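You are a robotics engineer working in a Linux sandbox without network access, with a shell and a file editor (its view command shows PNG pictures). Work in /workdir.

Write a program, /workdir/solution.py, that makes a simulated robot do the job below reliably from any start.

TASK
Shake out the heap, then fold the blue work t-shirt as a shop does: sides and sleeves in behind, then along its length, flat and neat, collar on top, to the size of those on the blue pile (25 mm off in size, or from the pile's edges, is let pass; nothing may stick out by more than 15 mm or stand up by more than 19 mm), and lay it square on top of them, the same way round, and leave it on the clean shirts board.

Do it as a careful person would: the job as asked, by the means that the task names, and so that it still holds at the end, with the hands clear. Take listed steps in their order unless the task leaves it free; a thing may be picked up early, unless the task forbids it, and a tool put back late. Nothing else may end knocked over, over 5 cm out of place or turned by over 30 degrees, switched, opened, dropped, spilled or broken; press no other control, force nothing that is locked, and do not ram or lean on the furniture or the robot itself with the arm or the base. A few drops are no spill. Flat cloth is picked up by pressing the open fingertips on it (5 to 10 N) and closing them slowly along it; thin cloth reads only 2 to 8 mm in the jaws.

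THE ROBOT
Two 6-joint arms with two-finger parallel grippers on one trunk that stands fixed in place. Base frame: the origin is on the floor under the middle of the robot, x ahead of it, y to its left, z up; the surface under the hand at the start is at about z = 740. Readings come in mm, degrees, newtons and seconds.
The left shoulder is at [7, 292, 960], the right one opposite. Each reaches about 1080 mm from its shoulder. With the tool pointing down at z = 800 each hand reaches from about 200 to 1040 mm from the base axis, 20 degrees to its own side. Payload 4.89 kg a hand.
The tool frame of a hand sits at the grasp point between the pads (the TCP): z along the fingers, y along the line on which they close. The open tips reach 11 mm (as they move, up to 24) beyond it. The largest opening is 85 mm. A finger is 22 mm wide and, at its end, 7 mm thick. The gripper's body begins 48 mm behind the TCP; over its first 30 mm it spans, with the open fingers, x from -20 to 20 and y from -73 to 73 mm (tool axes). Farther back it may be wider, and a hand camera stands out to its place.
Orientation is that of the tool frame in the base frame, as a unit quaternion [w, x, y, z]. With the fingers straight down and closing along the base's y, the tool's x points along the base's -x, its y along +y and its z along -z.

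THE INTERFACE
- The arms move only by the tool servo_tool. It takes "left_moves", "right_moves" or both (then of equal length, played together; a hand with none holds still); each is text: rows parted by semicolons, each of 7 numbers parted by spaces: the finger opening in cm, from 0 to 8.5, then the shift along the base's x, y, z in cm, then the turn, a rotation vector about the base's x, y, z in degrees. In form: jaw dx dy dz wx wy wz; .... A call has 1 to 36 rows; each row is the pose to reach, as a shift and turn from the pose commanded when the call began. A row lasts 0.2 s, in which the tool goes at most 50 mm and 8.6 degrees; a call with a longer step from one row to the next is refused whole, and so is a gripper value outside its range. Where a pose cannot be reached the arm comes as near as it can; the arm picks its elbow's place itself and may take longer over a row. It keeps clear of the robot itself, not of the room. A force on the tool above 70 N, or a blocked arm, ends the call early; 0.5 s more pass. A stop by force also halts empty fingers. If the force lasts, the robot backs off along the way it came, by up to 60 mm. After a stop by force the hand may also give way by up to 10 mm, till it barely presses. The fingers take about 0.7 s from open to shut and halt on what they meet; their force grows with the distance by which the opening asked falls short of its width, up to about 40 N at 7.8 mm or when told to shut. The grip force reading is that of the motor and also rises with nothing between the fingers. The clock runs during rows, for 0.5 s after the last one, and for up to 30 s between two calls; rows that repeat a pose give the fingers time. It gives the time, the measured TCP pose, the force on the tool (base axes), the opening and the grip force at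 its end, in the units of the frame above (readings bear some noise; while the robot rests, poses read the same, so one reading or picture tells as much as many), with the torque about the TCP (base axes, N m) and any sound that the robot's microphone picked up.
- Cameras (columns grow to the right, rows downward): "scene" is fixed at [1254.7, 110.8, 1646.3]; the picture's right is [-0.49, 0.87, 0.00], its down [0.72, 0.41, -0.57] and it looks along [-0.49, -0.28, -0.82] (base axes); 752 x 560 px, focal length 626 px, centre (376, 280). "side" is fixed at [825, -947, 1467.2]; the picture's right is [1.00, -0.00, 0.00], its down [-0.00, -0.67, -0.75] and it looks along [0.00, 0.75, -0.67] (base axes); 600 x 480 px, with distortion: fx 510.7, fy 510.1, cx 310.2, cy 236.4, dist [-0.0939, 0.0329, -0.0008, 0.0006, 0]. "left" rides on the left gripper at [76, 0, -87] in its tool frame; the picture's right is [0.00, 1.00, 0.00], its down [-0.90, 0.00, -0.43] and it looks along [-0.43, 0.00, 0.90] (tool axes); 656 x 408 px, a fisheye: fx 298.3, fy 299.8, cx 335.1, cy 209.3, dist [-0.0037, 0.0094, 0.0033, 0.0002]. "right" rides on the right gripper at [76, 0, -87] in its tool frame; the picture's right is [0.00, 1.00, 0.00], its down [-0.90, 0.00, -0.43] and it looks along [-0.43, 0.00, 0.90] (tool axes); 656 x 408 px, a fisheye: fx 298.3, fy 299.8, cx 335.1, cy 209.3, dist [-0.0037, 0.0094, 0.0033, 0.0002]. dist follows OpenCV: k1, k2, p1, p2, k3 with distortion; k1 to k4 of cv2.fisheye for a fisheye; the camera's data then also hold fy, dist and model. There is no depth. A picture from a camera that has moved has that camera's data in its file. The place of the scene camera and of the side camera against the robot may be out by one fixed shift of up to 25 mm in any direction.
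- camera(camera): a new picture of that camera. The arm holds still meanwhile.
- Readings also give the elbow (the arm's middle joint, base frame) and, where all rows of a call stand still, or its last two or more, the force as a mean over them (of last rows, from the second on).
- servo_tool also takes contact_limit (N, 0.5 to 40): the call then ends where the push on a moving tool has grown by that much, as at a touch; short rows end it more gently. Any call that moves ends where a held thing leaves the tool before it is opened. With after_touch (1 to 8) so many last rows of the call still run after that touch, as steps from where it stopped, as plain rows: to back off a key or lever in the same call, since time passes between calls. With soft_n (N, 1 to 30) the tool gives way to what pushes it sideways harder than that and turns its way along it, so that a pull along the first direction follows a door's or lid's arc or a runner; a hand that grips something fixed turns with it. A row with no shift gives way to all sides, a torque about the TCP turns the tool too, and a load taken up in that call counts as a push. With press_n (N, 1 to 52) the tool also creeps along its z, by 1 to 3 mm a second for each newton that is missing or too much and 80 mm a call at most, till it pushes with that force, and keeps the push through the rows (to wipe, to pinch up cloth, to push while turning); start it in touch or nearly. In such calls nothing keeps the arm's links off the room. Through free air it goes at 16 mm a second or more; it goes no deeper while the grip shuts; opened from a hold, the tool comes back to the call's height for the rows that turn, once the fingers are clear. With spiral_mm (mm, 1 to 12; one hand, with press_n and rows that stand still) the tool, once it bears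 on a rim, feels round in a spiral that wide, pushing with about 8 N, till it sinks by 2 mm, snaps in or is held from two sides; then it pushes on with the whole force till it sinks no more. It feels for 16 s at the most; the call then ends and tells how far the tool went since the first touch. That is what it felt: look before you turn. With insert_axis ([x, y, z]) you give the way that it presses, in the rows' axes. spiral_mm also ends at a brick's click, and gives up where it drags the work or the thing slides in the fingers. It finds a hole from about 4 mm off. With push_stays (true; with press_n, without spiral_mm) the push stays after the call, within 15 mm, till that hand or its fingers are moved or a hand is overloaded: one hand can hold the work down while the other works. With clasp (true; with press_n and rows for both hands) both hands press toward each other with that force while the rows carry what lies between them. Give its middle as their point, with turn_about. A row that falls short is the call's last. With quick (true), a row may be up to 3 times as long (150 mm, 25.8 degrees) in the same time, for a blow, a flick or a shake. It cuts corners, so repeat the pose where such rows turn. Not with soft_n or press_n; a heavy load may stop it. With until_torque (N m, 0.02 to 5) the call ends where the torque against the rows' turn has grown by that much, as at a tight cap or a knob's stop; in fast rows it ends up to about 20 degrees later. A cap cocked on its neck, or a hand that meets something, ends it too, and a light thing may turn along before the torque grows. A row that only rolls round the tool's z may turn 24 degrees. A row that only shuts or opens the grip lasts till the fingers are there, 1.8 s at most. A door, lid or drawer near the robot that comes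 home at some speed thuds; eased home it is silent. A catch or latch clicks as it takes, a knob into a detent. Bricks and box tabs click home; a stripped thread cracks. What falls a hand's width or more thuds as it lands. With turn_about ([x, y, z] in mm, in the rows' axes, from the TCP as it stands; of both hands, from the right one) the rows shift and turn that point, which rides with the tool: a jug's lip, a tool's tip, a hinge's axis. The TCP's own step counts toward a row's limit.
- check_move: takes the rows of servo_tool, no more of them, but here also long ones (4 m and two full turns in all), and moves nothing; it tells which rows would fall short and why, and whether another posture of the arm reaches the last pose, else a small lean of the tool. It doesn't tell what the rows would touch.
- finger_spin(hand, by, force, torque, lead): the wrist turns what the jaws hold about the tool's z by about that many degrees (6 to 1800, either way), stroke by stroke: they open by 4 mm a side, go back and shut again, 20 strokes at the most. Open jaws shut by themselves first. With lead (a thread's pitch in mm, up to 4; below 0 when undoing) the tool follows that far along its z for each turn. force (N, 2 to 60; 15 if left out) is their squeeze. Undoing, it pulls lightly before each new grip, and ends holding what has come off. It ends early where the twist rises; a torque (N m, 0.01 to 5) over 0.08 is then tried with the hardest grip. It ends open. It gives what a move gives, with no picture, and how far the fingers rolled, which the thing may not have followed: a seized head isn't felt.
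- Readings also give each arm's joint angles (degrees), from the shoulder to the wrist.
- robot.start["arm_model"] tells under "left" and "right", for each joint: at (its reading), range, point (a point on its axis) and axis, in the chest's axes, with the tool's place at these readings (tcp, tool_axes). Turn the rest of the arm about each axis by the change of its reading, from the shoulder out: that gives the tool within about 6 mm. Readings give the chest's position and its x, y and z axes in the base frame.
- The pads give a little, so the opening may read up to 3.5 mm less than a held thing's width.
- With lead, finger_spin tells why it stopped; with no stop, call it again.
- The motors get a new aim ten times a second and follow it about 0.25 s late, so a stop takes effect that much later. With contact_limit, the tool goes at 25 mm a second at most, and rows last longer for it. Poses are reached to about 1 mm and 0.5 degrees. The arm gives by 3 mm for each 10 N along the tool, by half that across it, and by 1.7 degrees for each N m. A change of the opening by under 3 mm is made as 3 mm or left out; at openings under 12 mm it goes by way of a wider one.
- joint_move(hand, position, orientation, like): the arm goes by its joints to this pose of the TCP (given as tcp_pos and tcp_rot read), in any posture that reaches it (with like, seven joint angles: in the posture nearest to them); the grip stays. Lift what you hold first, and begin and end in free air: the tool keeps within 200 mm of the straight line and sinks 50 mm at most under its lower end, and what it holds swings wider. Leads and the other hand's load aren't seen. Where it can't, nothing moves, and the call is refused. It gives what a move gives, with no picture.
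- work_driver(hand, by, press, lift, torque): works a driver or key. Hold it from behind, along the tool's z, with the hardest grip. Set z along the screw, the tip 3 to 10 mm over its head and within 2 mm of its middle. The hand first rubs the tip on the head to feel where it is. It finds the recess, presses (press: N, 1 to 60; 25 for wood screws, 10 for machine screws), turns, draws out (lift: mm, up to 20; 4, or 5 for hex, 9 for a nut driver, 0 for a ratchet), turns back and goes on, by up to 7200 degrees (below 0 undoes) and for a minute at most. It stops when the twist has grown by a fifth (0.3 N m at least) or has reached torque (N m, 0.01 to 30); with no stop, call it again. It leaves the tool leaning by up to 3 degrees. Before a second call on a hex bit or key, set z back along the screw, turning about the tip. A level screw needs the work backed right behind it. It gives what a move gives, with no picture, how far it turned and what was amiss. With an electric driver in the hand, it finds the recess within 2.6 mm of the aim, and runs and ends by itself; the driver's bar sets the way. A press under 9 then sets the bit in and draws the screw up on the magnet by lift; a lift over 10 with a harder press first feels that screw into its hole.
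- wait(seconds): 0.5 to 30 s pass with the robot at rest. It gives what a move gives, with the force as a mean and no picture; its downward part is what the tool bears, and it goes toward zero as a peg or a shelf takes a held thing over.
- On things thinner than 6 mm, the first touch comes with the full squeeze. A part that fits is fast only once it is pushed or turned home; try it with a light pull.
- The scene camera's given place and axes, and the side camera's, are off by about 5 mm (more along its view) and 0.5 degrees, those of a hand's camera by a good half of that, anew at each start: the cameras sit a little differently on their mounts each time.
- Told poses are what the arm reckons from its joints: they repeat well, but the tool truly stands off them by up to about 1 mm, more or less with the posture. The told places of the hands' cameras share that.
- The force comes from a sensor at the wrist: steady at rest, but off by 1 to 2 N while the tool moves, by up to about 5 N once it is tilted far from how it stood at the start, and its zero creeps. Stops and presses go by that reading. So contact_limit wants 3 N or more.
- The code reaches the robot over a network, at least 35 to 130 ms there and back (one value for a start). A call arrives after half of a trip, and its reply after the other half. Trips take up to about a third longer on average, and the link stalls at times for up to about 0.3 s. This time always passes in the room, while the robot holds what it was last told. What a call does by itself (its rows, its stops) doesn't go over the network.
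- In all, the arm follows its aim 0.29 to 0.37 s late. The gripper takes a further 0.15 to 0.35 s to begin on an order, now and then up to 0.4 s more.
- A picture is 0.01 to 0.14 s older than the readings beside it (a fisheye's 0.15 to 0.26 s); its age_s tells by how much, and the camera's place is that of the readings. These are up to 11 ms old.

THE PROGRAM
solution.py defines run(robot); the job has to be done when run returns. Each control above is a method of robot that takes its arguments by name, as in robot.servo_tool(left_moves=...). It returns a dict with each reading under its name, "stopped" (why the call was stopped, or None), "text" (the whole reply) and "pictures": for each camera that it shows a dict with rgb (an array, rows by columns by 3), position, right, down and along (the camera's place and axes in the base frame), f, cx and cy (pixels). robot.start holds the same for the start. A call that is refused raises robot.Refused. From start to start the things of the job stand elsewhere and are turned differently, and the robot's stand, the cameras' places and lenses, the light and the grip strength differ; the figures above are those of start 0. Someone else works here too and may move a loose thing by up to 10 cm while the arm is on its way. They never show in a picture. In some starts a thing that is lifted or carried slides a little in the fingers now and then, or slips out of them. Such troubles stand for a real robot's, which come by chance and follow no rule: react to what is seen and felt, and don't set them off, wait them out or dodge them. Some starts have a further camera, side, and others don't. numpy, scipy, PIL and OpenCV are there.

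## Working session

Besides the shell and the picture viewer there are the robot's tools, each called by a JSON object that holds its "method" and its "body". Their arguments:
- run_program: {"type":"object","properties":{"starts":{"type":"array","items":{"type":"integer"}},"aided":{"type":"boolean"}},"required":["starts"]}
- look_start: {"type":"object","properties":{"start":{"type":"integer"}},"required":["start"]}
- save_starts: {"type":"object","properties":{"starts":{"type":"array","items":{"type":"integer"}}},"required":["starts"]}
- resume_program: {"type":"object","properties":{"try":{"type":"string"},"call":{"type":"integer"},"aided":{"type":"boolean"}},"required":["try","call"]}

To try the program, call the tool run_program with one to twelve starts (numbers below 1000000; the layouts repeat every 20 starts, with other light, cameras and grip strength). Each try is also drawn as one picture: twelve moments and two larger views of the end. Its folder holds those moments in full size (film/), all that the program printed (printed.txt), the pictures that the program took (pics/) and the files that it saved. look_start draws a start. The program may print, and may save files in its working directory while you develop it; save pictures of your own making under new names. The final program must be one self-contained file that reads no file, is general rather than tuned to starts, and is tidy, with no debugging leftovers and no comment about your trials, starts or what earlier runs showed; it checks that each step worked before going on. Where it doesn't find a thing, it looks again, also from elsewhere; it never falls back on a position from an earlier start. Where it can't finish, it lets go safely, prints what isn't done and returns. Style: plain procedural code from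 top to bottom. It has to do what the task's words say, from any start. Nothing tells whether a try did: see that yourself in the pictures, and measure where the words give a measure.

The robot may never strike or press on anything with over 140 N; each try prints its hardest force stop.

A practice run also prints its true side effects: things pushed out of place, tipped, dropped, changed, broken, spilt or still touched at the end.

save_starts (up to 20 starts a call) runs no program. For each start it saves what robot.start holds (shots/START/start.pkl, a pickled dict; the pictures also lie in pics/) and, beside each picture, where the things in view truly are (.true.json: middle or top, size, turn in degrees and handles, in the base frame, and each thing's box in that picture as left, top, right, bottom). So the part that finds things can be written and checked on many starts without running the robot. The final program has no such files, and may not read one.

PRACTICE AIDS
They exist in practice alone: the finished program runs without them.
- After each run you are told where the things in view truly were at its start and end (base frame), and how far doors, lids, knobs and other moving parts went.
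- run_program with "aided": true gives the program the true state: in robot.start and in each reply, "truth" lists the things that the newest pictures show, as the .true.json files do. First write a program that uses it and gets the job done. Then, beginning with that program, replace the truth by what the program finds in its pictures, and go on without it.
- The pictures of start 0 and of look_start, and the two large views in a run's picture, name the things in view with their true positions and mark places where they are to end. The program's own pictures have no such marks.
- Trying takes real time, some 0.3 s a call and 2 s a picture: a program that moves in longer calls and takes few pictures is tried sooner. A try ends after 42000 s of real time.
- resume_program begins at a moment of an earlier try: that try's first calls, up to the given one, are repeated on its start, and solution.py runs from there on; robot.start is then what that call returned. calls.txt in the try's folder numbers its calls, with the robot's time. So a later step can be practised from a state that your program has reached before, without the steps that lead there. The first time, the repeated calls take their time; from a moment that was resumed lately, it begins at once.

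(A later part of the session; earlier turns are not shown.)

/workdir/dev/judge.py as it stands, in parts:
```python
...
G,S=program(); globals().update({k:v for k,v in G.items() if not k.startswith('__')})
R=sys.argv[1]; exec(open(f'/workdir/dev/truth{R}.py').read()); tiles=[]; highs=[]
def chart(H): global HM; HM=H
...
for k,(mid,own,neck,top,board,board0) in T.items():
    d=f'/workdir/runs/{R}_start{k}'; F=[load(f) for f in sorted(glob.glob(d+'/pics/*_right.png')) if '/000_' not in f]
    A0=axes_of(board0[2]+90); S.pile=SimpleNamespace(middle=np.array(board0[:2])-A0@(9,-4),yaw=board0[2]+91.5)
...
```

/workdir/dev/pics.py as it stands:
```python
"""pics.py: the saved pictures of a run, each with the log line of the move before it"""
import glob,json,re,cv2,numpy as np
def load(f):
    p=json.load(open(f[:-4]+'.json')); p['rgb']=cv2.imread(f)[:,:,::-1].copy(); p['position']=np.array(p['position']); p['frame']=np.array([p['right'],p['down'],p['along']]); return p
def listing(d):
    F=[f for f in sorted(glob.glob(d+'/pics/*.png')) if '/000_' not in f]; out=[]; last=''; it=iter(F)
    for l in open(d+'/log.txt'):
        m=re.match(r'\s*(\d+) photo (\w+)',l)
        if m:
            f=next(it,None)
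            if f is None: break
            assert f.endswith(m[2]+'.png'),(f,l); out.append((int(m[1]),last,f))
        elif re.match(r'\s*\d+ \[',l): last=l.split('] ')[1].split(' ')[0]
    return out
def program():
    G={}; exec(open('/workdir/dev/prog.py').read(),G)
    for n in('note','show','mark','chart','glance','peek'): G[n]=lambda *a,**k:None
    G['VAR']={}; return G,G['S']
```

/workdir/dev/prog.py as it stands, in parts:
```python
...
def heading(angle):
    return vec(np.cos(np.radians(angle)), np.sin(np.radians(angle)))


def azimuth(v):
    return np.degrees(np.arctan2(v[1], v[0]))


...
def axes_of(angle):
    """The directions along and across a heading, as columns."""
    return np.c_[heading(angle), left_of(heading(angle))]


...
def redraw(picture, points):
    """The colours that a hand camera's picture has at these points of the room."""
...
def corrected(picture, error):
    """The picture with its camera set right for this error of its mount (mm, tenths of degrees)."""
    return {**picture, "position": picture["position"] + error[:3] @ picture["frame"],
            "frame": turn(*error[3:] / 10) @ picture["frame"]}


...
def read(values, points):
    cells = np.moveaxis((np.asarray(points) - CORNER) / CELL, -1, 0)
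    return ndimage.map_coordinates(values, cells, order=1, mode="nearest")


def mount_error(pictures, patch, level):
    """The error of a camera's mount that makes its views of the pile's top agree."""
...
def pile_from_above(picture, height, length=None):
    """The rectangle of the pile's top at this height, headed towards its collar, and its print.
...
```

```bash
cd /workdir; sed -n 420,830p solution.py
```

```text
                          & (ndimage.morphological_gradient(heights, 3) <= 4))[0]
    surface = parts == np.bincount(parts[parts > 0], minlength=2)[1:].argmax() + 1
    heights = ndimage.grey_opening(np.where(surface, heights, np.median(heights)), 7)
    return (plane[surface], heights[surface]) if surface.mean() > 0.25 else None


def close_views(hand, middle, yaw, height):
    """Four pictures from this height above a folded shirt."""
    ahead = -SIDE[hand] * heading(yaw)
    pictures = []
    for along, across in ((15, -55), (15, 55), (-125, 55), (-125, -55)):
        place = middle + along * ahead + across * left_of(ahead)
        move(75, rest=2, **{hand: [spot(*place, height, azimuth(ahead), jaw=85)]})
        pictures.append(photo(hand))
    return pictures


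def see_relief(hand, middle, yaw, size, levels):
    """Measure a folded shirt's surface, from nearer by if the first pictures do not show it."""
    for height in (210, 170):
        found = relief(close_views(hand, middle, yaw, levels.mean() + height), middle, yaw, size, levels)
        if found:
            return found
    raise Unseen("the pictures do not show the cloth's height")


def over_table(y):
    """A waypoint from which a hand's camera overlooks the table at y."""
    return spot(S.edge + 20, y, 440, 0, (20, 0), 85)


def see_shirt(overhang=-3.0, **views):
    """Go to the hands' lookouts and return the shirt's patch and the colour map."""
    move(75, rest=2, **{hand: [over_table(y)] for hand, y in views.items()})
    for _ in range(2):
        maps = [colours(photo(hand)) for hand in views]
        nearer = np.abs(GRID[..., 1:] - vec(*views.values())).argmin(axis=-1)
        tone = np.where(nearer[..., None] == 0, maps[0], maps[-1])
        on_table = (GRID[..., 0] > S.edge + 3) | (GRID[..., 0] > S.edge - overhang) & (tone[..., 2] > 0.55)
        found = patches(cloth_in(tone) & on_table & (GRID[..., 1] > S.clear))
        if found:
            return found[0], tone
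        move(75, rest=2, **{hand: [changed(over_table(y), 60 * Z)] for hand, y in views.items()})
    raise Unseen("the shirt is not in sight")


def corner_of(patch, towards):
    """A place just inside a corner of the patch that lies far in this direction and is sharp."""
    points, rim = GRID[patch].astype(float), rim_of(patch)
    corner = rim[(rim @ towards - 500 * read(blur(np.float32(patch), 10), rim)).argmax()]
    place = corner + 22 * unit(points[np.linalg.norm(points - corner, axis=1) < 70].mean(axis=0) - corner)
    place[0] = max(place[0], S.edge + 28)
    return place


def lowest_in(picture, axis):
    """The lowest end of the cloth that hangs round the upright line through `axis`: where the
    camera's ray to it crosses the upright plane through that line."""
    eye = picture["position"]
    side = np.r_[left_of(unit(axis - eye[:2])), 0]
    rise, across = CELL * np.mgrid[-20:100, -70:71]
    points = np.r_[axis, eye[2]] + rise[..., None] * Z + across[..., None] * side
    tone = blur(relative(redraw(picture, points)), 0.8)
    cloth = (tone[..., 2] > 1.14 * tone[..., 0] + 0.008) & (tone[..., 0] < 0.4)
    found = [patch for patch in patches(cloth, 1200) if rise[patch].max() > 40]
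    if not found:
        return None
    cloth = np.any(found, axis=0)
    band = cloth & (rise <= rise[cloth].min() + 22)
    parts = ndimage.label(band)[0]
    end = points[parts == parts[band][0]]
    return vec(*end[:, :2].mean(axis=0), end[:, 2].min())


def find_collar(patch):
    """Fit neck and shoulders to the left end of the patch's rim: the collar's middle and the way
    down the shirt. None if they fit no better than they would a straight edge."""
    across = np.linspace(-130, 130, 41)
    shape = np.c_[np.interp(np.abs(across), *OUTLINE.T), across]
    depth, rim = depth_map(patch), rim_of(patch)

    def misfit(middle, angle):
        return read(depth, middle[..., None, :] + shape @ axes_of(angle).T)

    def error(middle, angle):
        return np.minimum(np.abs(misfit(middle, angle)), 15).mean(axis=-1) + 15 * (middle[..., 1] < S.hem_y + 400)

    guesses = []
    for angle in range(-150, -27, 3):
        middles = np.vstack([rim - dip * heading(angle) for dip in (11, 14)])
        errors = error(middles, angle)
        guesses.append((errors.min(), *middles[errors.argmin()], angle))
    fits = [least_squares(lambda p: misfit(p[:2], p[2]), guess[1:], loss="soft_l1", diff_step=1e-3, max_nfev=15).x
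            for guess in sorted(guesses)[:12]]
    fit = min(fits, key=lambda p: error(p[:2], p[2]))
    if error(fit[:2], fit[2]) > 3.2 or heading(fit[2])[1] > -0.4:
        return None
    return SimpleNamespace(middle=fit[:2], axis=heading(fit[2]))


def near_side(axis):
    """The direction across the shirt that points to the robot."""
    return left_of(axis) * np.sign(axis[1])


def shoulder_grip(patch, collar, widest):
    """A grip just inside the near shoulder's edge, at most this far from the shirt's middle."""
    side = near_side(collar.axis)
    for across in np.arange(widest, 85, -10):
        down = np.interp(across, *OUTLINE.T) + np.arange(-45.0, 46)
        line = collar.middle + across * side + down[:, None] * collar.axis
        inside = read(np.float32(patch), np.vstack([line, line[-1] + 22 * side])) > 0.5
        place = line[inside[:-1].argmax()] + 18 * collar.axis
        if not inside[0] and inside[-2:].all() and place[0] > S.edge + 22:
            return place, azimuth(collar.axis)
    return None


def find_hem_corner(patch, collar):
    """The near corner of the hem, with the directions along the hem and up the side."""
    middle, axis = collar.middle, collar.axis
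    rim = rim_of(patch)
    corner = rim[(rim @ (axis + near_side(axis))).argmax()]
    if not 0.85 < np.linalg.norm(corner - middle) / SHIRT_LENGTH < 1.18:
        return None
    ahead = (rim - corner) @ (axis - near_side(axis))
    gap = np.linalg.norm(rim - corner, axis=1)
    lines = []
    for part in (ahead > 0, ahead < 0):
        points = rim[part & (gap > 30) & (gap < 150)]
        if len(points) < 15:
            return None
        dx, dy, x, y = cv2.fitLine(np.float32(points), cv2.DIST_HUBER, 0, 0.01, 0.01).ravel()
        lines.append((vec(x, y), vec(dx, dy) * np.sign(vec(dx, dy) @ (vec(x, y) - corner))))
    (on_hem, hem), (on_side, side) = lines
    if abs(hem @ side) > 0.5:
        return None
    meet = on_hem + hem * np.linalg.solve(np.c_[hem, -side], on_side - on_hem)[0]
    flaw = max(np.linalg.norm(meet - corner) - 10, 0) + abs(
        np.linalg.norm(meet - middle) - np.hypot(HALF_HEM, SHIRT_LENGTH)) / 2
    return SimpleNamespace(seen=corner, place=meet, hem=hem, side=side, flaw=flaw)


def print_on(patch, tone):
    """The middle of the white print on the shirt's front, if it is in view."""
    white = (depth_map(patch) > 15) & (blueness(tone) < 0.1) & (tone[..., 0] > 0.9)
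    return GRID[white].mean(axis=0) if area(white) > 400 else None


def blue_at(hand, points, level):
    """Whether the hand's camera, from where it is, sees cloth at these points of a level plane."""
    picture = photo(hand)
    tone = redraw({**picture, "rgb": relative(np.float32(picture["rgb"]))},
                  np.dstack([points, np.full(points.shape[:2], TABLE + level)]))
    return blueness(tone) > 0.135


def lies_under(hand, place, az):
    """Whether cloth has stayed on the table at the place from which the hand has lifted some."""
    along, across = np.mgrid[-8:15:2, -5:26:2]
    return blue_at(hand, place + np.dstack([along, -across]) @ axes_of(az).T, 0).mean() > 0.72


def top_shirt_slide():
    """How far the pile's top shirt has been dragged along, by its fold end under the right hand."""
    along, across = np.mgrid[-40:20, 0:51:10]
    points = S.pile.middle + np.dstack([along - S.size[0] / 2, across]) @ axes_of(S.pile.yaw).T
    slide = 4 - np.median(along[blue_at("right", points, S.rim).argmax(axis=0), 0])
    return min(slide, 22) if 7 < slide < 40 else 0.0


def patch_on_wood(tone, start):
    """The blue patch that has the wooden board round it."""
    wood = (blueness(tone) < -0.12) & (tone[..., 0] > 0.8) & (GRID[..., 0] > start)
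    beside_wood = cv2.dilate(np.uint8(wood), np.ones((9, 9), np.uint8)) > 0
    found = patches(cloth_in(tone) & (GRID[..., 0] > start))
    touch = [np.count_nonzero(patch & beside_wood) for patch in found]
    return found[int(np.argmax(touch))] if found and max(touch) >= 30 else None


def box_of(patch, yaw):
    """Middle, heading (the one nearest to `yaw`), length and width of a patch's rectangle."""
    middle, size, angle = cv2.minAreaRect(np.float32(rim_of(patch)))
    quarters = round(wrap(yaw - angle) / 90)
    length, width = size[::-1] if quarters % 2 else size
    return SimpleNamespace(middle=vec(*middle), yaw=wrap(angle + 90 * quarters),
                           length=length + CELL / 2, width=width + CELL / 2)


def follow(patch, origin, axis, levels):
    """Slice a patch across at these distances from an origin. Returns the direction and offset of
    the line through the slices' middles, and their ends to the left and right of it."""
    points = GRID[patch] - origin
    for _ in range(3):
        slices = [points[np.abs(points @ axis - level) < 4] @ left_of(axis) for level in levels]
        if not all(map(len, slices)):
            raise Setback("a shirt's outline is too short")
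        left, right = vec(*map(np.max, slices)) + CELL / 2, vec(*map(np.min, slices)) - CELL / 2
        drift, offset = np.polyfit(levels, (left + right) / 2, 1)
        axis = unit(axis + drift * left_of(axis))
    return axis, offset, left, right


def pile_from_above(picture, height, length=None):
    """The rectangle of the pile's top at this height, headed towards its collar, and its print.
    It is measured from the fold end, for at the other one the shirt on the table may adjoin."""
    tone = colours(picture, height)
    near = np.linalg.norm(GRID - S.pile.middle, axis=-1) < 140
    found = [patch for patch in patches(cloth_in(tone) & (tone[..., 2] > 0.55), 60000)
             if patch[near].mean() > 0.45]
    if not found:
        return None
    patch = found[0]
    box = box_of(patch & ((GRID - S.pile.middle) @ heading(S.pile.yaw) < 130), S.pile.yaw)
    end = box.middle - box.length / 2 * heading(box.yaw)
    axis, offset = follow(patch, end, heading(box.yaw), np.arange(45, 290, 10))[:2]
    along, across = ((GRID[patch] - end) @ axes_of(azimuth(axis))).T
    box.yaw, box.width = azimuth(axis), np.ptp(across) + 1
    box.length = length or np.ptp(along) + 1 + COLLAR_TIPS
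    box.middle = end + offset * left_of(axis) + (along.min() - 4 + box.length / 2) * axis
    box.picture, box.patch, box.print = picture, patch, print_on(patch, tone)
    return box


def see_pile(height, length=None):
    """Look down on the pile, if need be from a second place, and return its rectangle."""
    x, y = S.pile.middle
    for back, up in ((0, 0), (50, 70)):
        move(75, rest=2, left=[over_table(400)], right=[spot(min(x - 20, 900) - back, y - 45, 410 + up, 90, jaw=85)])
        box = pile_from_above(photo("right"), height, length)
        if box:
            return box
    raise Unseen("the pile is not in sight")


def find_edge(tone):
    """The x at which the table begins."""
    bare = (tone.min(axis=-1) > 0.6)[:, np.abs(GRID[0, :, 1]) < 450].mean(axis=1) > 0.4
    return float(GRID[bare.argmax(), 0, 0])


def survey():
    """Look the table over for its near edge and the pile; returns the picture."""
    for up in (0, 80):
        move(75, rest=2, left=[spot(560, 480, 440 + up, 0, (20, 0), 85)],
             right=[spot(560, -150, 460 + up, 0, (18, 0), 85)])
        picture = photo("right")
        tone = colours(picture)
        S.edge = find_edge(tone)
        pile = patch_on_wood(tone, S.edge + 3)
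        if pile is not None:
            S.pile = box_of(pile, 0)
            return picture
    raise Unseen("the pile is not in sight")


def measure_pile():
    """Measure the pile: its height, its rectangle and the room that it leaves. The views of it
    from three sides also tell how the right camera sits on its mount."""
    overview = survey()
    pile = see_pile(35)
    pictures = [pile.picture, overview] + close_views("right", pile.middle, pile.yaw, 260)
    S.mount["right"] = mount_error(pictures[:2] + pictures[4:], pile.patch, 40)
    pictures = [corrected(picture, S.mount["right"]) for picture in pictures]
    region = pile.middle, pile.yaw, (240, 180), np.arange(0.0, 120, 2)
    level = np.median((relief(pictures[2:], *region) or see_relief("right", *region))[1])
    S.rim, S.top = level - 7, level + 8
    S.pile = pile_from_above(pictures[0], S.rim) or see_pile(S.rim)
    S.size = vec(S.pile.length, S.pile.width)
    S.chest = S.pile.width + TAPER / 5
    S.clear = S.pile.middle[1] + np.abs(heading(S.pile.yaw)) @ BOARD / 2 + 14
    S.hem_y = max(-90.0, S.clear + 45)
    S.outline = S.rim, np.zeros(3)


# ---------------------------------------------------------------- shaking out

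def radial(hand, place):
    return azimuth(place - BASE[hand][:2])


def grab_heap(patch):
    """Take a handful from the middle of the heap, deeper at each try; returns the hand."""
    depth = blur(depth_map(patch), 8)
    inner = GRID[depth > 0.6 * depth.max()]
    place = inner[(np.linalg.norm(inner - GRID[patch].mean(axis=0), axis=1)
                   + 2 * np.maximum(inner[:, 0] - S.edge - 350, 0)).argmin()]
    hand = "right" if np.linalg.norm(place - BASE["right"][:2]) < 990 else "left"
    place = place + 0.07 * (measured(hand)[0][:2] - (110, 0) - place)
    aside = {OTHER[hand]: [over_table(-500 * SIDE[hand])]}
    for height in (75, 45):
        move(70, **aside, **{hand: [spot(*place, up, radial(hand, place), jaw=40)
                                    for up in (180, height + 15, height)]})
        work_jaws({hand: [0] * 5})
        if holds(hand):
            return hand
    pinch(**{hand: (place, radial(hand, place), 50)})
    return hand


def pinch_near_corner(patch):
    """Take a near corner: one of the hem with the right hand, or with the left one a sleeve's,
    which lies further from where the hem was laid down. Returns the hand."""
    towards, hem_reach = (180, 415) if holds("right") else ((220, 180, 140)[S.setbacks // 2 % 3], 520)
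    place = corner_of(patch, heading(towards))
    hand = "left" if np.linalg.norm(place - (S.edge + 467, S.hem_y)) > hem_reach else "right"
    if np.linalg.norm(place - BASE[hand][:2]) > 1030:
        hand = OTHER[hand]
    if holds("right"):
        let_go("right", opening=85)
    move(75, **{hand: [over_table(place[1])], OTHER[hand]: [over_table(-560 * SIDE[hand] + 120)]})
    pinch(**{hand: (place, radial(hand, place), 50)})
    return hand


def hanging(hand, height):
    """A waypoint from which the shirt hangs over the table where the other hand gets at it."""
    return spot(S.edge + 60, 100 * SIDE[hand], height, -45 * SIDE[hand])


def facing(hand, place, angle, back, up):
    """A waypoint with the open hand level and pointing at this place, from the hand's own side."""
    az = -SIDE[hand] * angle
    return spot(*place[:2] - back * heading(az), place[2] - TABLE + up, az, 90 * heading(az), 85)


def side_view(hand, place):
    """A waypoint from which the hand's camera sees this place from well to the side."""
    return changed(facing(hand, place, 48, 0, 50), (45, 200 * SIDE[hand], 0))


def sight(hand, axis):
    """The place of the hand's camera and the hanging shirt's lowest end as seen from there."""
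    picture = photo(hand)
    return picture["position"], lowest_in(picture, axis)


def take_lowest(hand, drop):
    """Shake the shirt from the other hand, and take the end that then hangs lowest, expected
    `drop` below it. Returns the distance between the hands."""
    holder = OTHER[hand]
    top = hanging(holder, min(drop + 260, 930))
    end = vec(*top[:2], TABLE + top[2] - drop)
    move(65, **{holder: [top], hand: [changed(side_view(hand, end), (0, 70 * SIDE[hand], 0))]})
    shake([holder], 120)
    bite, depth = 22, 20
    for _ in range(6):
        lift = np.clip(TABLE + 190 - end[2], 0, 940 - top[2])
        top, end = changed(top, lift * Z), vec(*top[:2], max(end[2] + lift, TABLE + 150))
        move(60, rest=2, **{holder: [top], hand: [side_view(hand, end)]})
        first_eye, first = sight(hand, end[:2])
        if first is None or abs(first[2] - end[2] - 25) > 65:
            end[2] = end[2] + 120 if first is None else first[2] - 15
            continue
        move(65, rest=2, **{hand: [facing(hand, first, 35, 170, 55)]})
        eye, second = sight(hand, first[:2])
        if second is None:
            continue
        share = np.linalg.solve(np.c_[second - eye, first_eye - first][:2], (first_eye - eye)[:2])[0]
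        end = eye + np.clip(share, 0.6, 1.5) * (second - eye)
        end[2] = max(end[2], TABLE + 140)
        move(40, **{hand: [facing(hand, end, 35, back, bite) for back in (90, -depth)]})
        work_jaws({hand: [0] * 5})
        if holds(hand):
            return np.linalg.norm(here(hand)[:3] - here(holder)[:3])
        move(**{hand: [changed(here(hand), jaw=85), facing(hand, end, 35, 170, 24)]})
        bite, depth = bite + 10, 70 - depth
    raise Setback("the shirt's lowest end could not be taken")


def hand_over(hand, length):
    """This hand raises its end of the shirt while the other lowers its own and lets go."""
    giver = OTHER[hand]
    ways = [changed(hanging(hand, 430), (0, -80 * SIDE[hand], 0)), hanging(hand, 640)]
    move(65, **{hand: ways, giver: [spot(S.edge + 60, way[1] + 0.63 * length * SIDE[giver], way[2] + up * length,
                                         -60 * SIDE[giver]) for way, up in zip(ways, (0.55, -0.35))]})
    let_go(giver, opening=85, back=70)


def lay_down(span, lead=42):
    """Stretch the shirt between the hands, shake it, draw it up over the table's edge and lower
    it. The right hand goes further, by as much as it has more cloth hanging from it. The hands
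    end without tension between them, or the shirt would jump when let go."""
    def both(*points):
        return {hand: [spot(S.edge + x + share * lead * (hand == "right"), S.hem_y + gap * (hand == "left"),
                            height, -90 * SIDE[hand]) for x, share, gap, height in points] for hand in HANDS}

    ways = both((0, 0, span, 590))
    apart = 0.07 * abs(here("left")[2] - here("right")[2])
    for hand in HANDS:
        first = changed(here(hand), max(90 - here(hand)[2], 0) * Z)
        ways[hand][:0] = first, changed((first + ways[hand][0]) / 2, apart * SIDE[hand] * Y)
    move(60, **ways)
    shake(HANDS, 80)
    tension = (S.last["right_wrist_force"][1] - S.last["left_wrist_force"][1]) / 2
    slack = span - np.clip(5 * (tension - 1), 0, 70)
    move(45, **both((-35, 0, span, 560), (-35, 0, span, 400), (220, 0.25, span, 220),
                    (420, 0.95, (span + slack) / 2, 100), (425, 1, slack, 30)))


def shake_out(holder, drop):
    """Lift the shirt, which will hang about `drop` long, and pass it from hand to hand by its
    lowest end until it is held by opposite corners. Lay it down so; the right hand keeps hold."""
    S.looks = S.setbacks = 0
    move(70, **{hand: [changed(here(hand), 220 * (here(hand)[2] < 200) * Z)] for hand in HANDS})
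    for least in (630, 630, 550, 0):
        length = take_lowest(OTHER[holder], drop)
        if length > least and drop == DIAGONAL:
            break
        holder, drop = OTHER[holder], DIAGONAL
        hand_over(holder, length)
```

```bash
cd /workdir; sed -n 830,1214p solution.py
```

```text
        hand_over(holder, length)
    lay_down(np.clip(length - 25, 300, 700))
    let_go("left")


def upend():
    """Shake the shirt with the held side nearly upright, so that nothing stays draped over it."""
    move(60, left=[changed(here("left"), 200 * Z), spot(S.edge + 70, 170, 880, -45)],
         right=[changed(here("right"), 60 * Z), spot(S.edge + 70, -15, 340, 90, (0, 60))])
    shake(HANDS, 100)


def spread_further():
    """Look at the shirt and take the next step towards having it flat, front upward and with its
    collar to the left. Once it is, returns the grips at both ends of its near fold line."""
    if holds("right"):
        patch, tone = see_shirt(left=S.hem_y + 470)
    else:
        patch, tone = see_shirt(left=S.hem_y + 540, right=S.hem_y + 110)
    S.looks += 1
    front = print_on(patch, tone) is not None
    collar = area(patch) > 195000 and S.looks < 8 and find_collar(patch)
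    shoulder = collar and shoulder_grip(patch, collar, 190)
    corner = shoulder and not holds("right") and find_hem_corner(patch, collar)
    # It lies without twists only once it has been laid down from two flat pinches. A pleat across
    # it shortens it, and is worth laying it down a few times more.
    smooth = corner and (corner.place - collar.middle) @ collar.axis > SHIRT_LENGTH - (16 if S.looks < 6 else 50)
    if smooth and front and S.looks > 2 and corner.flaw < 30 and area(patch) > 262000:
        half = S.size[1] / 2
        hem = corner.place + (HALF_HEM - half + TAPER / 2) * corner.hem + 18 * corner.side
        return shoulder_grip(patch, collar, half + 8) or shoulder, (hem, azimuth(left_of(corner.hem)))
    if shoulder and holds("right"):
        pinch(left=shoulder)
        if not front:
            upend()
        lay_down(580)
        let_go(*HANDS)
    elif corner:
        hem = np.maximum(corner.seen + 35 * corner.hem + 20 * corner.side, (S.edge + 36, -np.inf))
        pinch(left=shoulder, right=(hem, 90, HEM_PINCH))
        lay_down(np.clip(np.linalg.norm(hem - shoulder[0]) + 14, 585, 630), lead=18)
        let_go(*HANDS)
    elif holds("right") or area(patch) > 120000:
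        shake_out(pinch_near_corner(patch), DIAGONAL)
    else:
        shake_out(grab_heap(patch), 470)
    return None


# ---------------------------------------------------------------- the board

def pile_pose():
    return vec(*S.pile.middle, S.pile.yaw)


def reaching(hand, yaw):
    """The way in which a hand may lean to reach further beside a board with this heading."""
    return heading(yaw - 60 * (hand == "left"))


def beside_board(hand, pose, ends, back, height, lean):
    """A waypoint with the shut fingers beside a long side of the board, or one of its `ends`,
    `back` short of the middle; `pose` is the pile's place and heading."""
    yaw = pose[2] - 90 * ends
    ahead, out = heading(yaw), SIDE[hand] * left_of(heading(yaw))
    place = pose[:2] + 8 * heading(pose[2]) - back * ahead + (BOARD[ends] / 2 + 27) * out
    return spot(*place, height + 0.08 * lean, yaw - 90 * SIDE[hand], lean * reaching(hand, yaw) - 12 * out)


def plan_shift(goal, ends):
    """As much of the board's way as one clasp allows: its end, where to clasp, and the leans."""
    now = pile_pose()
    for most in (23, 30):
        for share in (1, 0.85, 0.7, 0.55, 0.4, 0.25):
            poses = np.linspace(now, now + share * (goal - now), 5)
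            room = [(beside_board(hand, pose, ends, 0, 0, 0)[0] - S.edge - 28) / heading(pose[2] - 90 * ends)[0]
                    for pose in poses for hand in HANDS]
            back = min(BOARD[1 - ends] / 2 - 45, *room)
            leans = [[needed_lean(hand, changed(beside_board(hand, pose, ends, back, 40, 0), -16 * SIDE[hand] * Y),
                                  reaching(hand, pose[2] - 90 * ends), most)
                      for pose in poses] for hand in HANDS]
            if back > -100 and None not in leans[0] + leans[1]:
                return poses[-1], back, dict(zip(HANDS, map(max, leans)))
    raise Setback("the board is out of reach")


def clasp(width):
    """Close in on the board with both hands; returns whether they have it between them."""
    for _ in range(3):
        gap = np.linalg.norm((here("left") - here("right"))[:2]) - 22 - width
        send({hand: [(0,) * 7] * int(np.clip(gap / 5 + 4, 8, 24)) for hand in HANDS}, press_n=13, clasp=True)
        gap = np.linalg.norm((here("left") - here("right"))[:2]) - 22 - width
        if gap < 9:
            break
    return abs(gap) < 14


def shift_board(goal, ends, gap):
    """Clasp the board between both hands and slide it towards this pose, pile and all. The fingers
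    come down with this further gap; returns whether they got past the shirts to the board."""
    goal, back, lean = plan_shift(goal, ends)
    now = pile_pose()

    def beside(hand, height):
        out = SIDE[hand] * left_of(heading(now[2] - 90 * ends))
        return changed(beside_board(hand, now, ends, back, height, lean[hand]), np.r_[gap * out, 0])

    move(70, **{hand: [beside(hand, height) for height in (170, S.top + 24)] for hand in HANDS})
    send({hand: [(0, *(beside(hand, 2.7) - here(hand))[:3] * share, 0, 0, 0) for share in (0.5, 1)]
          for hand in HANDS}, contact_limit=8)
    held = max(here(hand)[2] for hand in HANDS) < 8.5 and clasp(BOARD[ends])
    if held:
        way = np.r_[(goal - now)[:2], 0, 0, 0, (goal - now)[2]]
        count = int(np.clip(np.hypot(np.linalg.norm(way[:2]) / 16, way[5] / 3.5), 8, 30))
        shares = (1 - np.cos(np.linspace(0, np.pi, count + 1)[1:])) / 2
        pivot = np.r_[now[:2] - measured("right")[0][:2], 0]
        send({hand: [(0, *share * way) for share in shares] for hand in HANDS}, turn_about=pivot.tolist())
        S.pile.middle, S.pile.yaw = goal[:2], goal[2]
    out = np.r_[left_of(heading(S.pile.yaw - 90 * ends)), 0]
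    move(**{hand: [changed(here(hand), (off + gap) * SIDE[hand] * out + up * Z)
                   for off, up in ((8, 1), (10, 25), (22, 170))] for hand in HANDS})
    return held


def nudge_board(distance):
    """Push the board from its fold end alone, so that no finger is in the way at the other."""
    ahead = np.r_[heading(S.pile.yaw), 0]
    way = beside_board("right", pile_pose(), 1, 0, 2.7, 0)
    move(70, right=[changed(way, up * Z) for up in (170, S.top + 12)])
    move(20, right=[way, changed(way, 16 * ahead), changed(way, (16 + distance) * ahead)])
    move(right=[changed(way, (distance + 4) * ahead + up * Z) for up in (1, 25, 170)])
    look_at_pile()


def note_outline(level):
    """Look at the shirts on the board, which has not moved: how their outline at this level lies
    against the pile's pose, so that it goes on telling where the board is."""
    box = see_pile(level, S.size[0])
    S.outline = level, np.r_[(box.middle - S.pile.middle) @ axes_of(S.pile.yaw), box.yaw - S.pile.yaw]
    return box


def look_at_pile():
    level, offset = S.outline
    S.pile = see_pile(level, S.size[0])
    S.pile.yaw -= offset[2]
    S.pile.middle -= axes_of(S.pile.yaw) @ offset[:2]


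def bring_board(goal, gap, within):
    """Slide the board until the pile stands at this pose, `within` so many mm and degrees. It is
    clasped by its sides while it points away from the robot, and by its ends while it lies across."""
    change = vec(S.edge + 208, -236, 60)
    across = goal[2] > change[2]
    for _ in range(9):
        miss = pile_pose() - goal
        if np.linalg.norm(miss[:2]) < within[0] and abs(miss[2]) < within[1]:
            return
        ends = S.pile.yaw > change[2] + (-5 if across else 4)
        if not shift_board(goal if ends == across else change, int(ends), gap):
            gap = min(gap + 20, 70)
        look_at_pile()
    raise Setback("the board did not slide into place")


# ---------------------------------------------------------------- folding

def take_fold_line(shoulder, hem):
    """Pinch the near fold line at both ends. If at the hem the back stays on the table, it is
    pinched again from a wider opening. Returns that opening."""
    grips = {"left": shoulder}
    for opening in (HEM_PINCH, 68, 82):
        pinch(**grips, right=(*hem, opening))
        low, grips = here("right"), {}
        move(rest=3, right=[changed(low, 70 * Z)])
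        if not lies_under("right", *hem) or opening > 80:
            return opening
        move(right=[changed(low, 5 * Z)])
        let_go("right")


def fold_sides(shoulder, hem):
    """Hang the shirt from one fold line, lay the far side down and fold back over it."""
    span = np.clip(np.linalg.norm(hem[0] - shoulder[0]) + 3, 620, 632)
    taken = {"left": 0, "right": (take_fold_line(shoulder, hem) - PINCH) / 2}
    up, out = heading(LANE_YAW), heading(LANE_YAW - 90)
    collar = vec(S.edge + 172, FOLD_Y) + S.size[0] * up
    hang, lay = {}, {}
    for hand, down, width, spare in (("left", 54, S.chest, 8), ("right", 54 + span, S.chest - TAPER, 0)):
        edge = collar - down * up - width / 2 * out
        points = [(far, height + spare - taken[hand], 0) for far, height in (
            (2 * width - 430, 300), (2 * width - 500, 530), (2 * width - 500, 504),
            (width + 33, width - 17), (width - 60, width - 60))]
        points += [(32 + taken[hand], 36, 35), (14 + taken[hand], 16, 45)]
        ways = [spot(*edge + far * out, height, LANE_YAW - 90 - 90 * SIDE[hand], lean * out)
                for far, height, lean in points]
        ways[0][1] = (ways[0][1] + here(hand)[1]) / 2
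        hang[hand], lay[hand] = [changed(here(hand), (80 - here(hand)[2]) * Z)] + ways[:2], ways[2:]
    move(48, rest=5, **hang)
    move(35, **lay)
    let_go(*HANDS, opening=24)


def measure_strip():
    """Check the shirt with its sides folded in. Returns the grips for the fold across it and
    the pose that the pile needs to have at its hem."""
    patch, tone = see_shirt(60, left=FOLD_Y + 230, right=FOLD_Y - 160)
    box, motif = box_of(patch, LANE_YAW), print_on(patch, tone)
    axis = -heading(box.yaw)
    middle = box.middle - (box.length / 2 - 6) * axis
    if motif is None or np.linalg.norm(motif - middle - 260 * axis) > 70 or abs(box.yaw - LANE_YAW) > 12:
        raise Setback("the shirt does not lie straight with its front up")
    length, width = S.size[0] - 7, S.chest
    levels = np.arange(55, SHIRT_LENGTH - 40, 15)
    axis, offset, far, near = follow(patch, middle, axis, levels)
    side, down = left_of(axis), (GRID[patch] - middle) @ axis
    if np.abs(far - near - width + TAPER * levels / SHIRT_LENGTH).max() > 26:
        raise Setback("the sides are not folded in evenly")
    centre = middle + offset * side
    heights = see_relief("left", centre + 0.57 * length * axis, azimuth(-axis), (0.85 * length, width - 50),
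                         np.arange(-6.0, 70, 2))[1]
    if np.ptp(np.percentile(heights, (50, 99))) > 22:
        raise Setback("the sides do not lie flat behind")
    fold = middle + length * axis
    grips = {"left": fold + (np.interp(length, levels, far) - 22) * side,
             "right": fold + (np.interp(length, levels, near) + 27) * side}
    grips["right"][0] = max(grips["right"][0], S.edge + 26)
    place = centre + (down.max() + 46 + length / 2) * axis
    return SimpleNamespace(grips=grips, centre=centre + length * axis, axis=axis,
                           pile=vec(min(place[0], S.edge + 115), place[1], azimuth(-axis)))


def fold_onto_pile(strip):
    """Pinch the shirt's edges at the fold and draw it along, so that the hem end rolls under the
    chest. Over the pile it is carried high and laid down, so as not to drag the top shirt along.
    If that one slides all the same, the fold follows it; returns by how much."""
    az = azimuth(-strip.axis) - 90
    pinch(left=(strip.grips["left"], az, PINCH, -8), right=(strip.grips["right"], az + 19, PINCH, 20))
    end = S.pile.middle + axes_of(S.pile.yaw) @ (12 - S.size[0] / 2, -2)
    way = np.linalg.norm(end - strip.centre)
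    paths = {hand: [] for hand in HANDS}
    for gone, height, toe, dodge in ((10, 40, 1, 3), (90, 115, 1, 22), (250, 120, 0.8, 16),
                                     (way - 180, S.top + 180, 0.3, 15), (way - 85, S.top + 90, 0, 14),
                                     (way - 45, S.top + 50, 0, 14), (way, S.top + 26, 0, 14)):
        share = gone / way
        angle = share * (S.pile.yaw - 91 - az)
        for hand, twist, lean in (("left", 0, -8 * toe * heading(az)),
                                  ("right", 19, 10 * toe * heading(az) - dodge * strip.axis)):
            arm = axes_of(angle) @ (strip.grips[hand] - strip.centre)
            place = strip.centre + share * (end - strip.centre) + arm
            paths[hand].append(spot(*place, height, az + twist + angle, lean))
    move(35, rest=2, **{hand: path[:-1] for hand, path in paths.items()})
    slide = top_shirt_slide()
    move(35, **{hand: [changed(path[-1], np.r_[-slide * heading(S.pile.yaw), 0])] for hand, path in paths.items()})
    let_go(*HANDS, opening=30)
    move(60, left=[changed(here("left"), 90 * Z), over_table(400)], right=[changed(here("right"), 90 * Z)])
    return slide


def pat(along, across):
    """Press the stacked shirt down gently, this far from the pile's middle."""
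    place = S.pile.middle + axes_of(S.pile.yaw) @ np.clip((along, across), 28 - S.size / 2, S.size / 2 - 28)
    move(70, right=[spot(*place, S.top + up, S.pile.yaw, jaw=24) for up in (95, 55)])
    send({"right": [(24, 0, 0, -down, 0, 0, 0) for down in (30, 60)]}, contact_limit=7)
    move(right=[changed(here("right"), 70 * Z)])


def check_stack(slide):
    """Pat down the pinched corner and whatever else stands up, and measure the shirt against the
    pile, whose top shirt has slid by so much."""
    pile = S.pile
    for back, inward in ((28, 28), (73, 28), (51, 73)):
        pat(back - S.size[0] / 2, S.size[1] / 2 - inward)
    for pats in range(4):
        points, heights = see_relief("right", pile.middle, pile.yaw, S.size + 80, S.rim + np.arange(0.0, 90, 2))
        level = np.median(heights)
        if pats == 3 or heights.max() - min(level, S.top + 20) < 12.5:
            break
        high = (points[heights > heights.max() - 3] - pile.middle) @ axes_of(pile.yaw)
        pat(*high[np.linalg.norm(high - np.median(high, axis=0), axis=1).argmin()])
    stack = note_outline(level - 10)
    rim = (rim_of(stack.patch) - pile.middle) @ axes_of(pile.yaw)
    rise, overhang = heights.max() - level, np.maximum(rim - S.size / 2, -rim - S.size / 2 - (slide, 0)).max()
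    print(f"On the pile the shirt stands up by {rise:.0f} mm and overhangs by {overhang:.0f} mm at most.")
    if level < S.rim + 17 or stack.print is None or (stack.print - pile.middle) @ heading(pile.yaw) > 0:
        raise Setback("the shirt does not lie on the pile with its front up")
    if rise > 19:
        raise Setback("the shirt does not lie flat")
    if overhang > 22:
        raise Setback("the shirt does not lie square on the pile")


# ---------------------------------------------------------------- the job

def put_down():
    """Lower what the hands still hold onto the table, let go and take them out of the way."""
    holding = [hand for hand in HANDS if holds(hand)]
    for hand in [hand for hand in HANDS if hand not in holding] + holding[1:]:
        if S.jaw[hand] < 85 or here(hand)[2] < 380:
            let_go(hand, opening=85, back=70)
        way = changed(here(hand), (0, 120 * SIDE[hand], max(200 - here(hand)[2], 0)))
        if holding or here(hand)[2] < 380:
            move(60, **{hand: [way, over_table(60 + 500 * SIDE[hand])]})
    for hand in holding[:1]:
        way = changed(here(hand), max(420 - here(hand)[2], 0) * Z)
        move(60, **{hand: [way] + [spot(S.edge + x, 230, height, -45 * SIDE[hand])
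                                   for x, height in ((130, max(way[2], 600)), (250, 330), (220, 120))]})
        let_go(hand, opening=85, back=70)
        move(60, **{hand: [over_table(60 + 300 * SIDE[hand])]})


def clear_away():
    """Put down what is held; if the arms cannot do that, the hands at least open."""
    try:
        put_down()
    except Setback:
        S.last = S.robot.servo_tool(left_moves="8.5 0 0 1 0 0 0", right_moves="8.5 0 0 1 0 0 0")
        S.jaw = dict.fromkeys(HANDS, 85.0)


def fold_lengthwise():
    """Go on until the shirt lies front upward with its sides folded in behind. When it slips out
    of one hand, it is shaken out anew from the other."""
    holders = []
    while S.last["t"] < PATIENCE:
        try:
            if holders:
                shake_out(holders.pop(), DIAGONAL)
            grips = spread_further()
            if grips:
                fold_sides(*grips)
                return measure_strip()
        except Setback as setback:
            print(f"Another try: {setback}.")
            S.setbacks += 1
            holders = [hand for hand in HANDS if holds(hand) and isinstance(setback, Slip)]
            if not holders:
                clear_away()
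    raise Setback("the shirt did not come to lie flat with its sides folded in")


def stack_shirt(strip):
    """Fold the shirt onto the pile. If that goes wrong and there is time, take it off again."""
    on_pile = False
    try:
        slide = fold_onto_pile(strip)
        on_pile = True
        check_stack(slide)
        return True
    except Setback as setback:
        if isinstance(setback, Unseen) or S.last["t"] > PATIENCE - 250:
            raise
        print(f"Another try: {setback}.")
    if on_pile:
        collar = S.pile.middle + (S.size[0] / 2 - 42) * heading(S.pile.yaw)
        pinch(right=(collar, S.pile.yaw, PINCH, 0, S.top + 8))
    put_down()
    S.outline = S.rim, np.zeros(3)
    look_at_pile()
    return False


def run(robot):
    S.robot, S.last = robot, robot.start
    S.jaw, S.mount = dict.fromkeys(HANDS, 85.0), dict.fromkeys(HANDS, np.zeros(6))
    S.edge, S.looks, S.setbacks = 590.0, 0, 0
    try:
        measure_pile()
        done = False
        while not done:
            strip = fold_lengthwise()
            look_at_pile()
            home = pile_pose()
            try:
                bring_board(strip.pile, 0, (13, 3))
                nudge_board(24)
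                done = stack_shirt(strip)
            finally:
                if any(map(holds, HANDS)):
                    clear_away()
                bring_board(home, 12, (18, 6))
        print("The shirt lies folded on the pile.")
    except Setback as setback:
        print(f"Not done: {setback}.")
        clear_away()
```

```bash
cd /workdir; python3 - <<'EOF'
import cv2,glob,numpy as np
T=[]
for d in sorted(glob.glob('runs/022_start*')):
    F=sorted(glob.glob(d+'/film/11_*.png'))
    if not F: continue
    im=cv2.imread(F[0]); h,w=im.shape[:2]
    b=im.astype(float); m=((b[...,0]-b[...,2])/(b[...,0]+b[...,2]+10)>.2)&(b[...,0]>70)
    m=cv2.morphologyEx(np.uint8(m),cv2.MORPH_OPEN,np.ones((7,7)))
    n,l,s,c=cv2.connectedComponentsWithStats(m); k=1+s[1:,4].argmax(); cx,cy=c[k]
    t=cv2.getRectSubPix(im,(300,250),(float(cx),float(cy)+10)); t=cv2.resize(t,None,fx=1.4,fy=1.4,interpolation=cv2.INTER_CUBIC)
    t=np.uint8(np.clip((t/255.)**.75*255,0,255))
    cv2.putText(t,d[-3:],(3,20),0,.7,(0,0,255),2); T.append(t); print(d,im.shape)
T+=[np.zeros_like(T[0])]*(-len(T)%4); cv2.imwrite('v/c.png',np.vstack([np.hstack(T[i:i+4]) for i in range(0,len(T),4)]))
EOF
```

```text
runs/022_start312 (400, 640, 3)
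runs/022_start313 (400, 640, 3)
runs/022_start314 (400, 640, 3)
runs/022_start315 (400, 640, 3)
runs/022_start316 (400, 640, 3)
runs/022_start318 (400, 640, 3)
runs/022_start319 (400, 640, 3)
runs/022_start320 (400, 640, 3)
runs/022_start321 (400, 640, 3)
runs/022_start327 (400, 640, 3)
runs/022_start329 (400, 640, 3)
```

View /workdir/v/c.png

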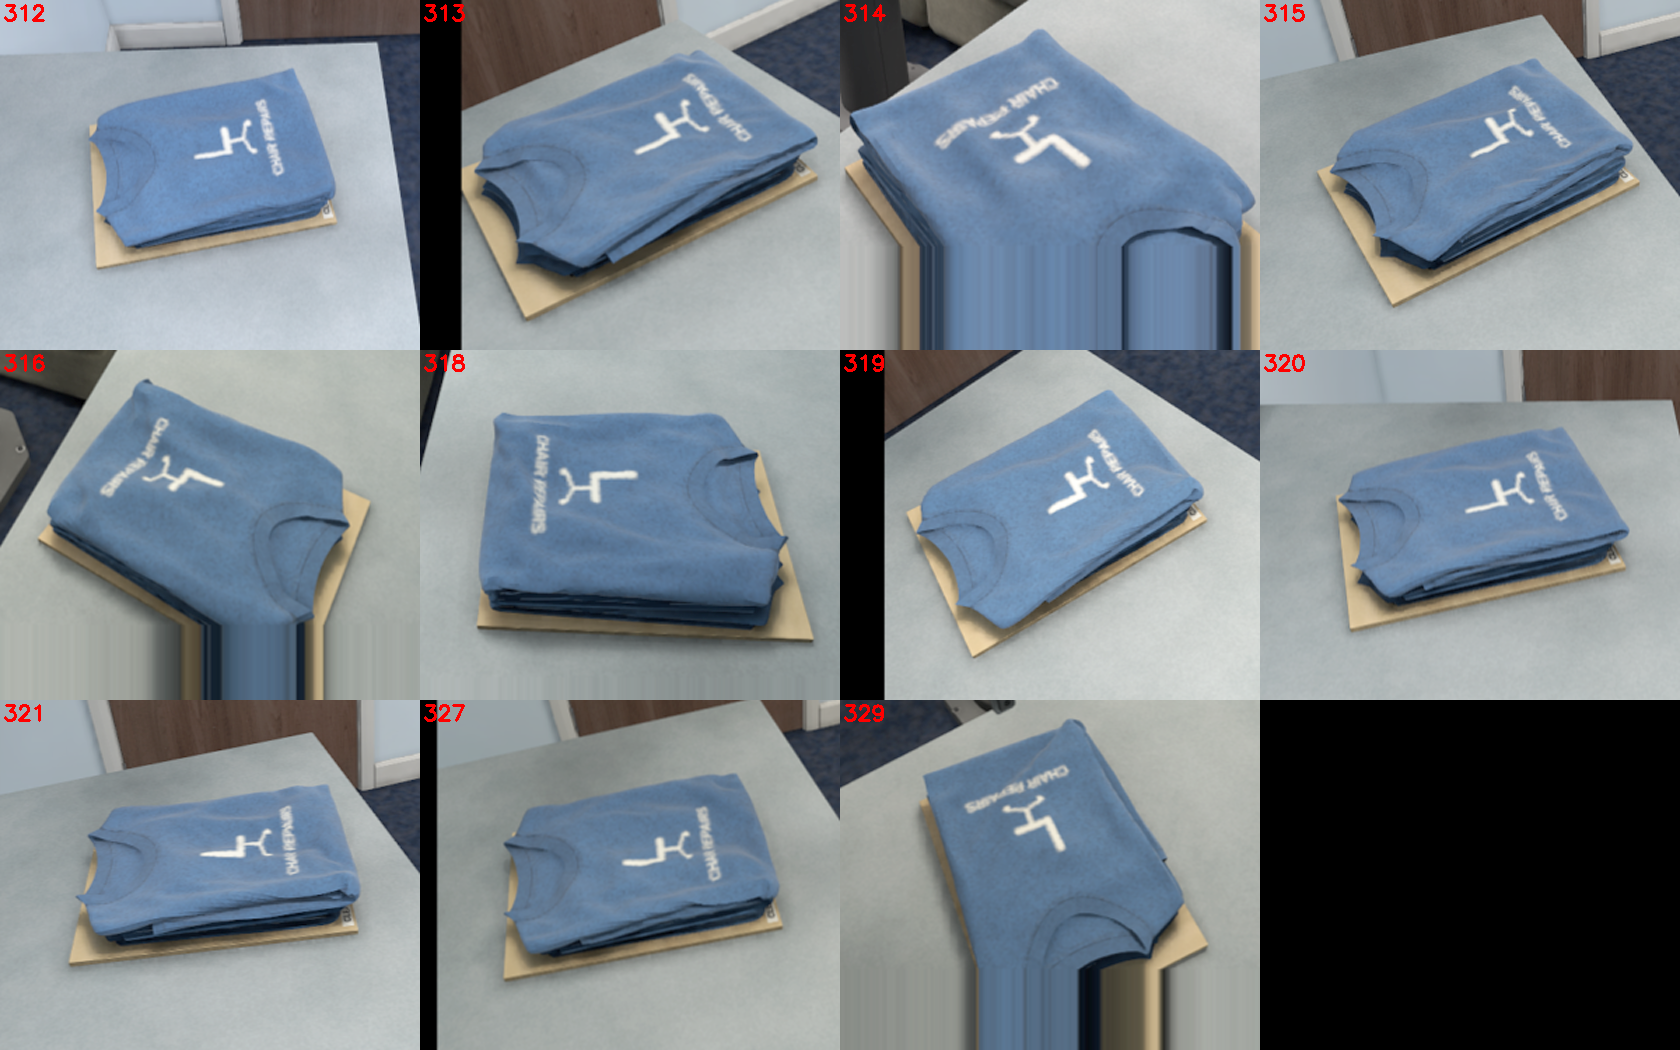

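```bash
cd /workdir; cat > dev/peep.py <<'EOF'
import sys; sys.path.insert(0,'/workdir/dev')
from pics import *
G,S=program(); globals().update({k:v for k,v in G.items() if not k.startswith('__')})
R=sys.argv[1]; exec(open(f'/workdir/dev/truth{R}.py').read()); rows=[]
for k in map(int,sys.argv[2:]):
    d=f'/workdir/runs/{R}_start{k}'; F=[load(f) for f in sorted(glob.glob(d+'/pics/*_right.png')) if '/000_' not in f]
    mid,own,neck,top,board,board0=T[k]
    A0=axes_of(board0[2]+90); S.pile=SimpleNamespace(middle=np.array(board0[:2])-A0@(9,-4),yaw=board0[2]+91.5)
    pile=pile_from_above(F[1],35); err=mount_error([F[1],F[0],F[4],F[5]],pile.patch,40); F=[corrected(p,err) for p in F]
    close=[p for p in F if 1050<p['position'][2]<1170][-4:]; c=np.mean([p['position'] for p in close],0); yaw=azimuth(close[0]['position']-close[3]['position'])
    m=c[:2]+131*heading(yaw); A=axes_of(yaw)
    along,across=np.meshgrid(np.arange(215,-215,-.8),np.arange(175,-175,-.8),indexing='ij'); row=[]
    for p in close:
        rgb=redraw(p,np.dstack([m+np.dstack([along,across])@A.T,np.full(along.shape,800.)]))
        t=np.ascontiguousarray(np.uint8(np.clip(rgb[...,::-1]*200/np.percentile(rgb[150:400,120:320,2],80),0,255)))
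        cv2.putText(t,f"{k} cam across {((p['position'][:2]-m)@A)[1]:.0f}",(3,20),0,.5,(0,0,255),1)
        cv2.line(t,(10,30),(10+19,30),(0,0,255),2); cv2.putText(t,'15 mm',(35,35),0,.4,(0,0,255),1); row.append(t)
    rows.append(np.hstack(row))
cv2.imwrite('/workdir/v/c.png',np.vstack(rows))
EOF
python3 dev/peep.py 022 329 313
```

```text
(no output)
```

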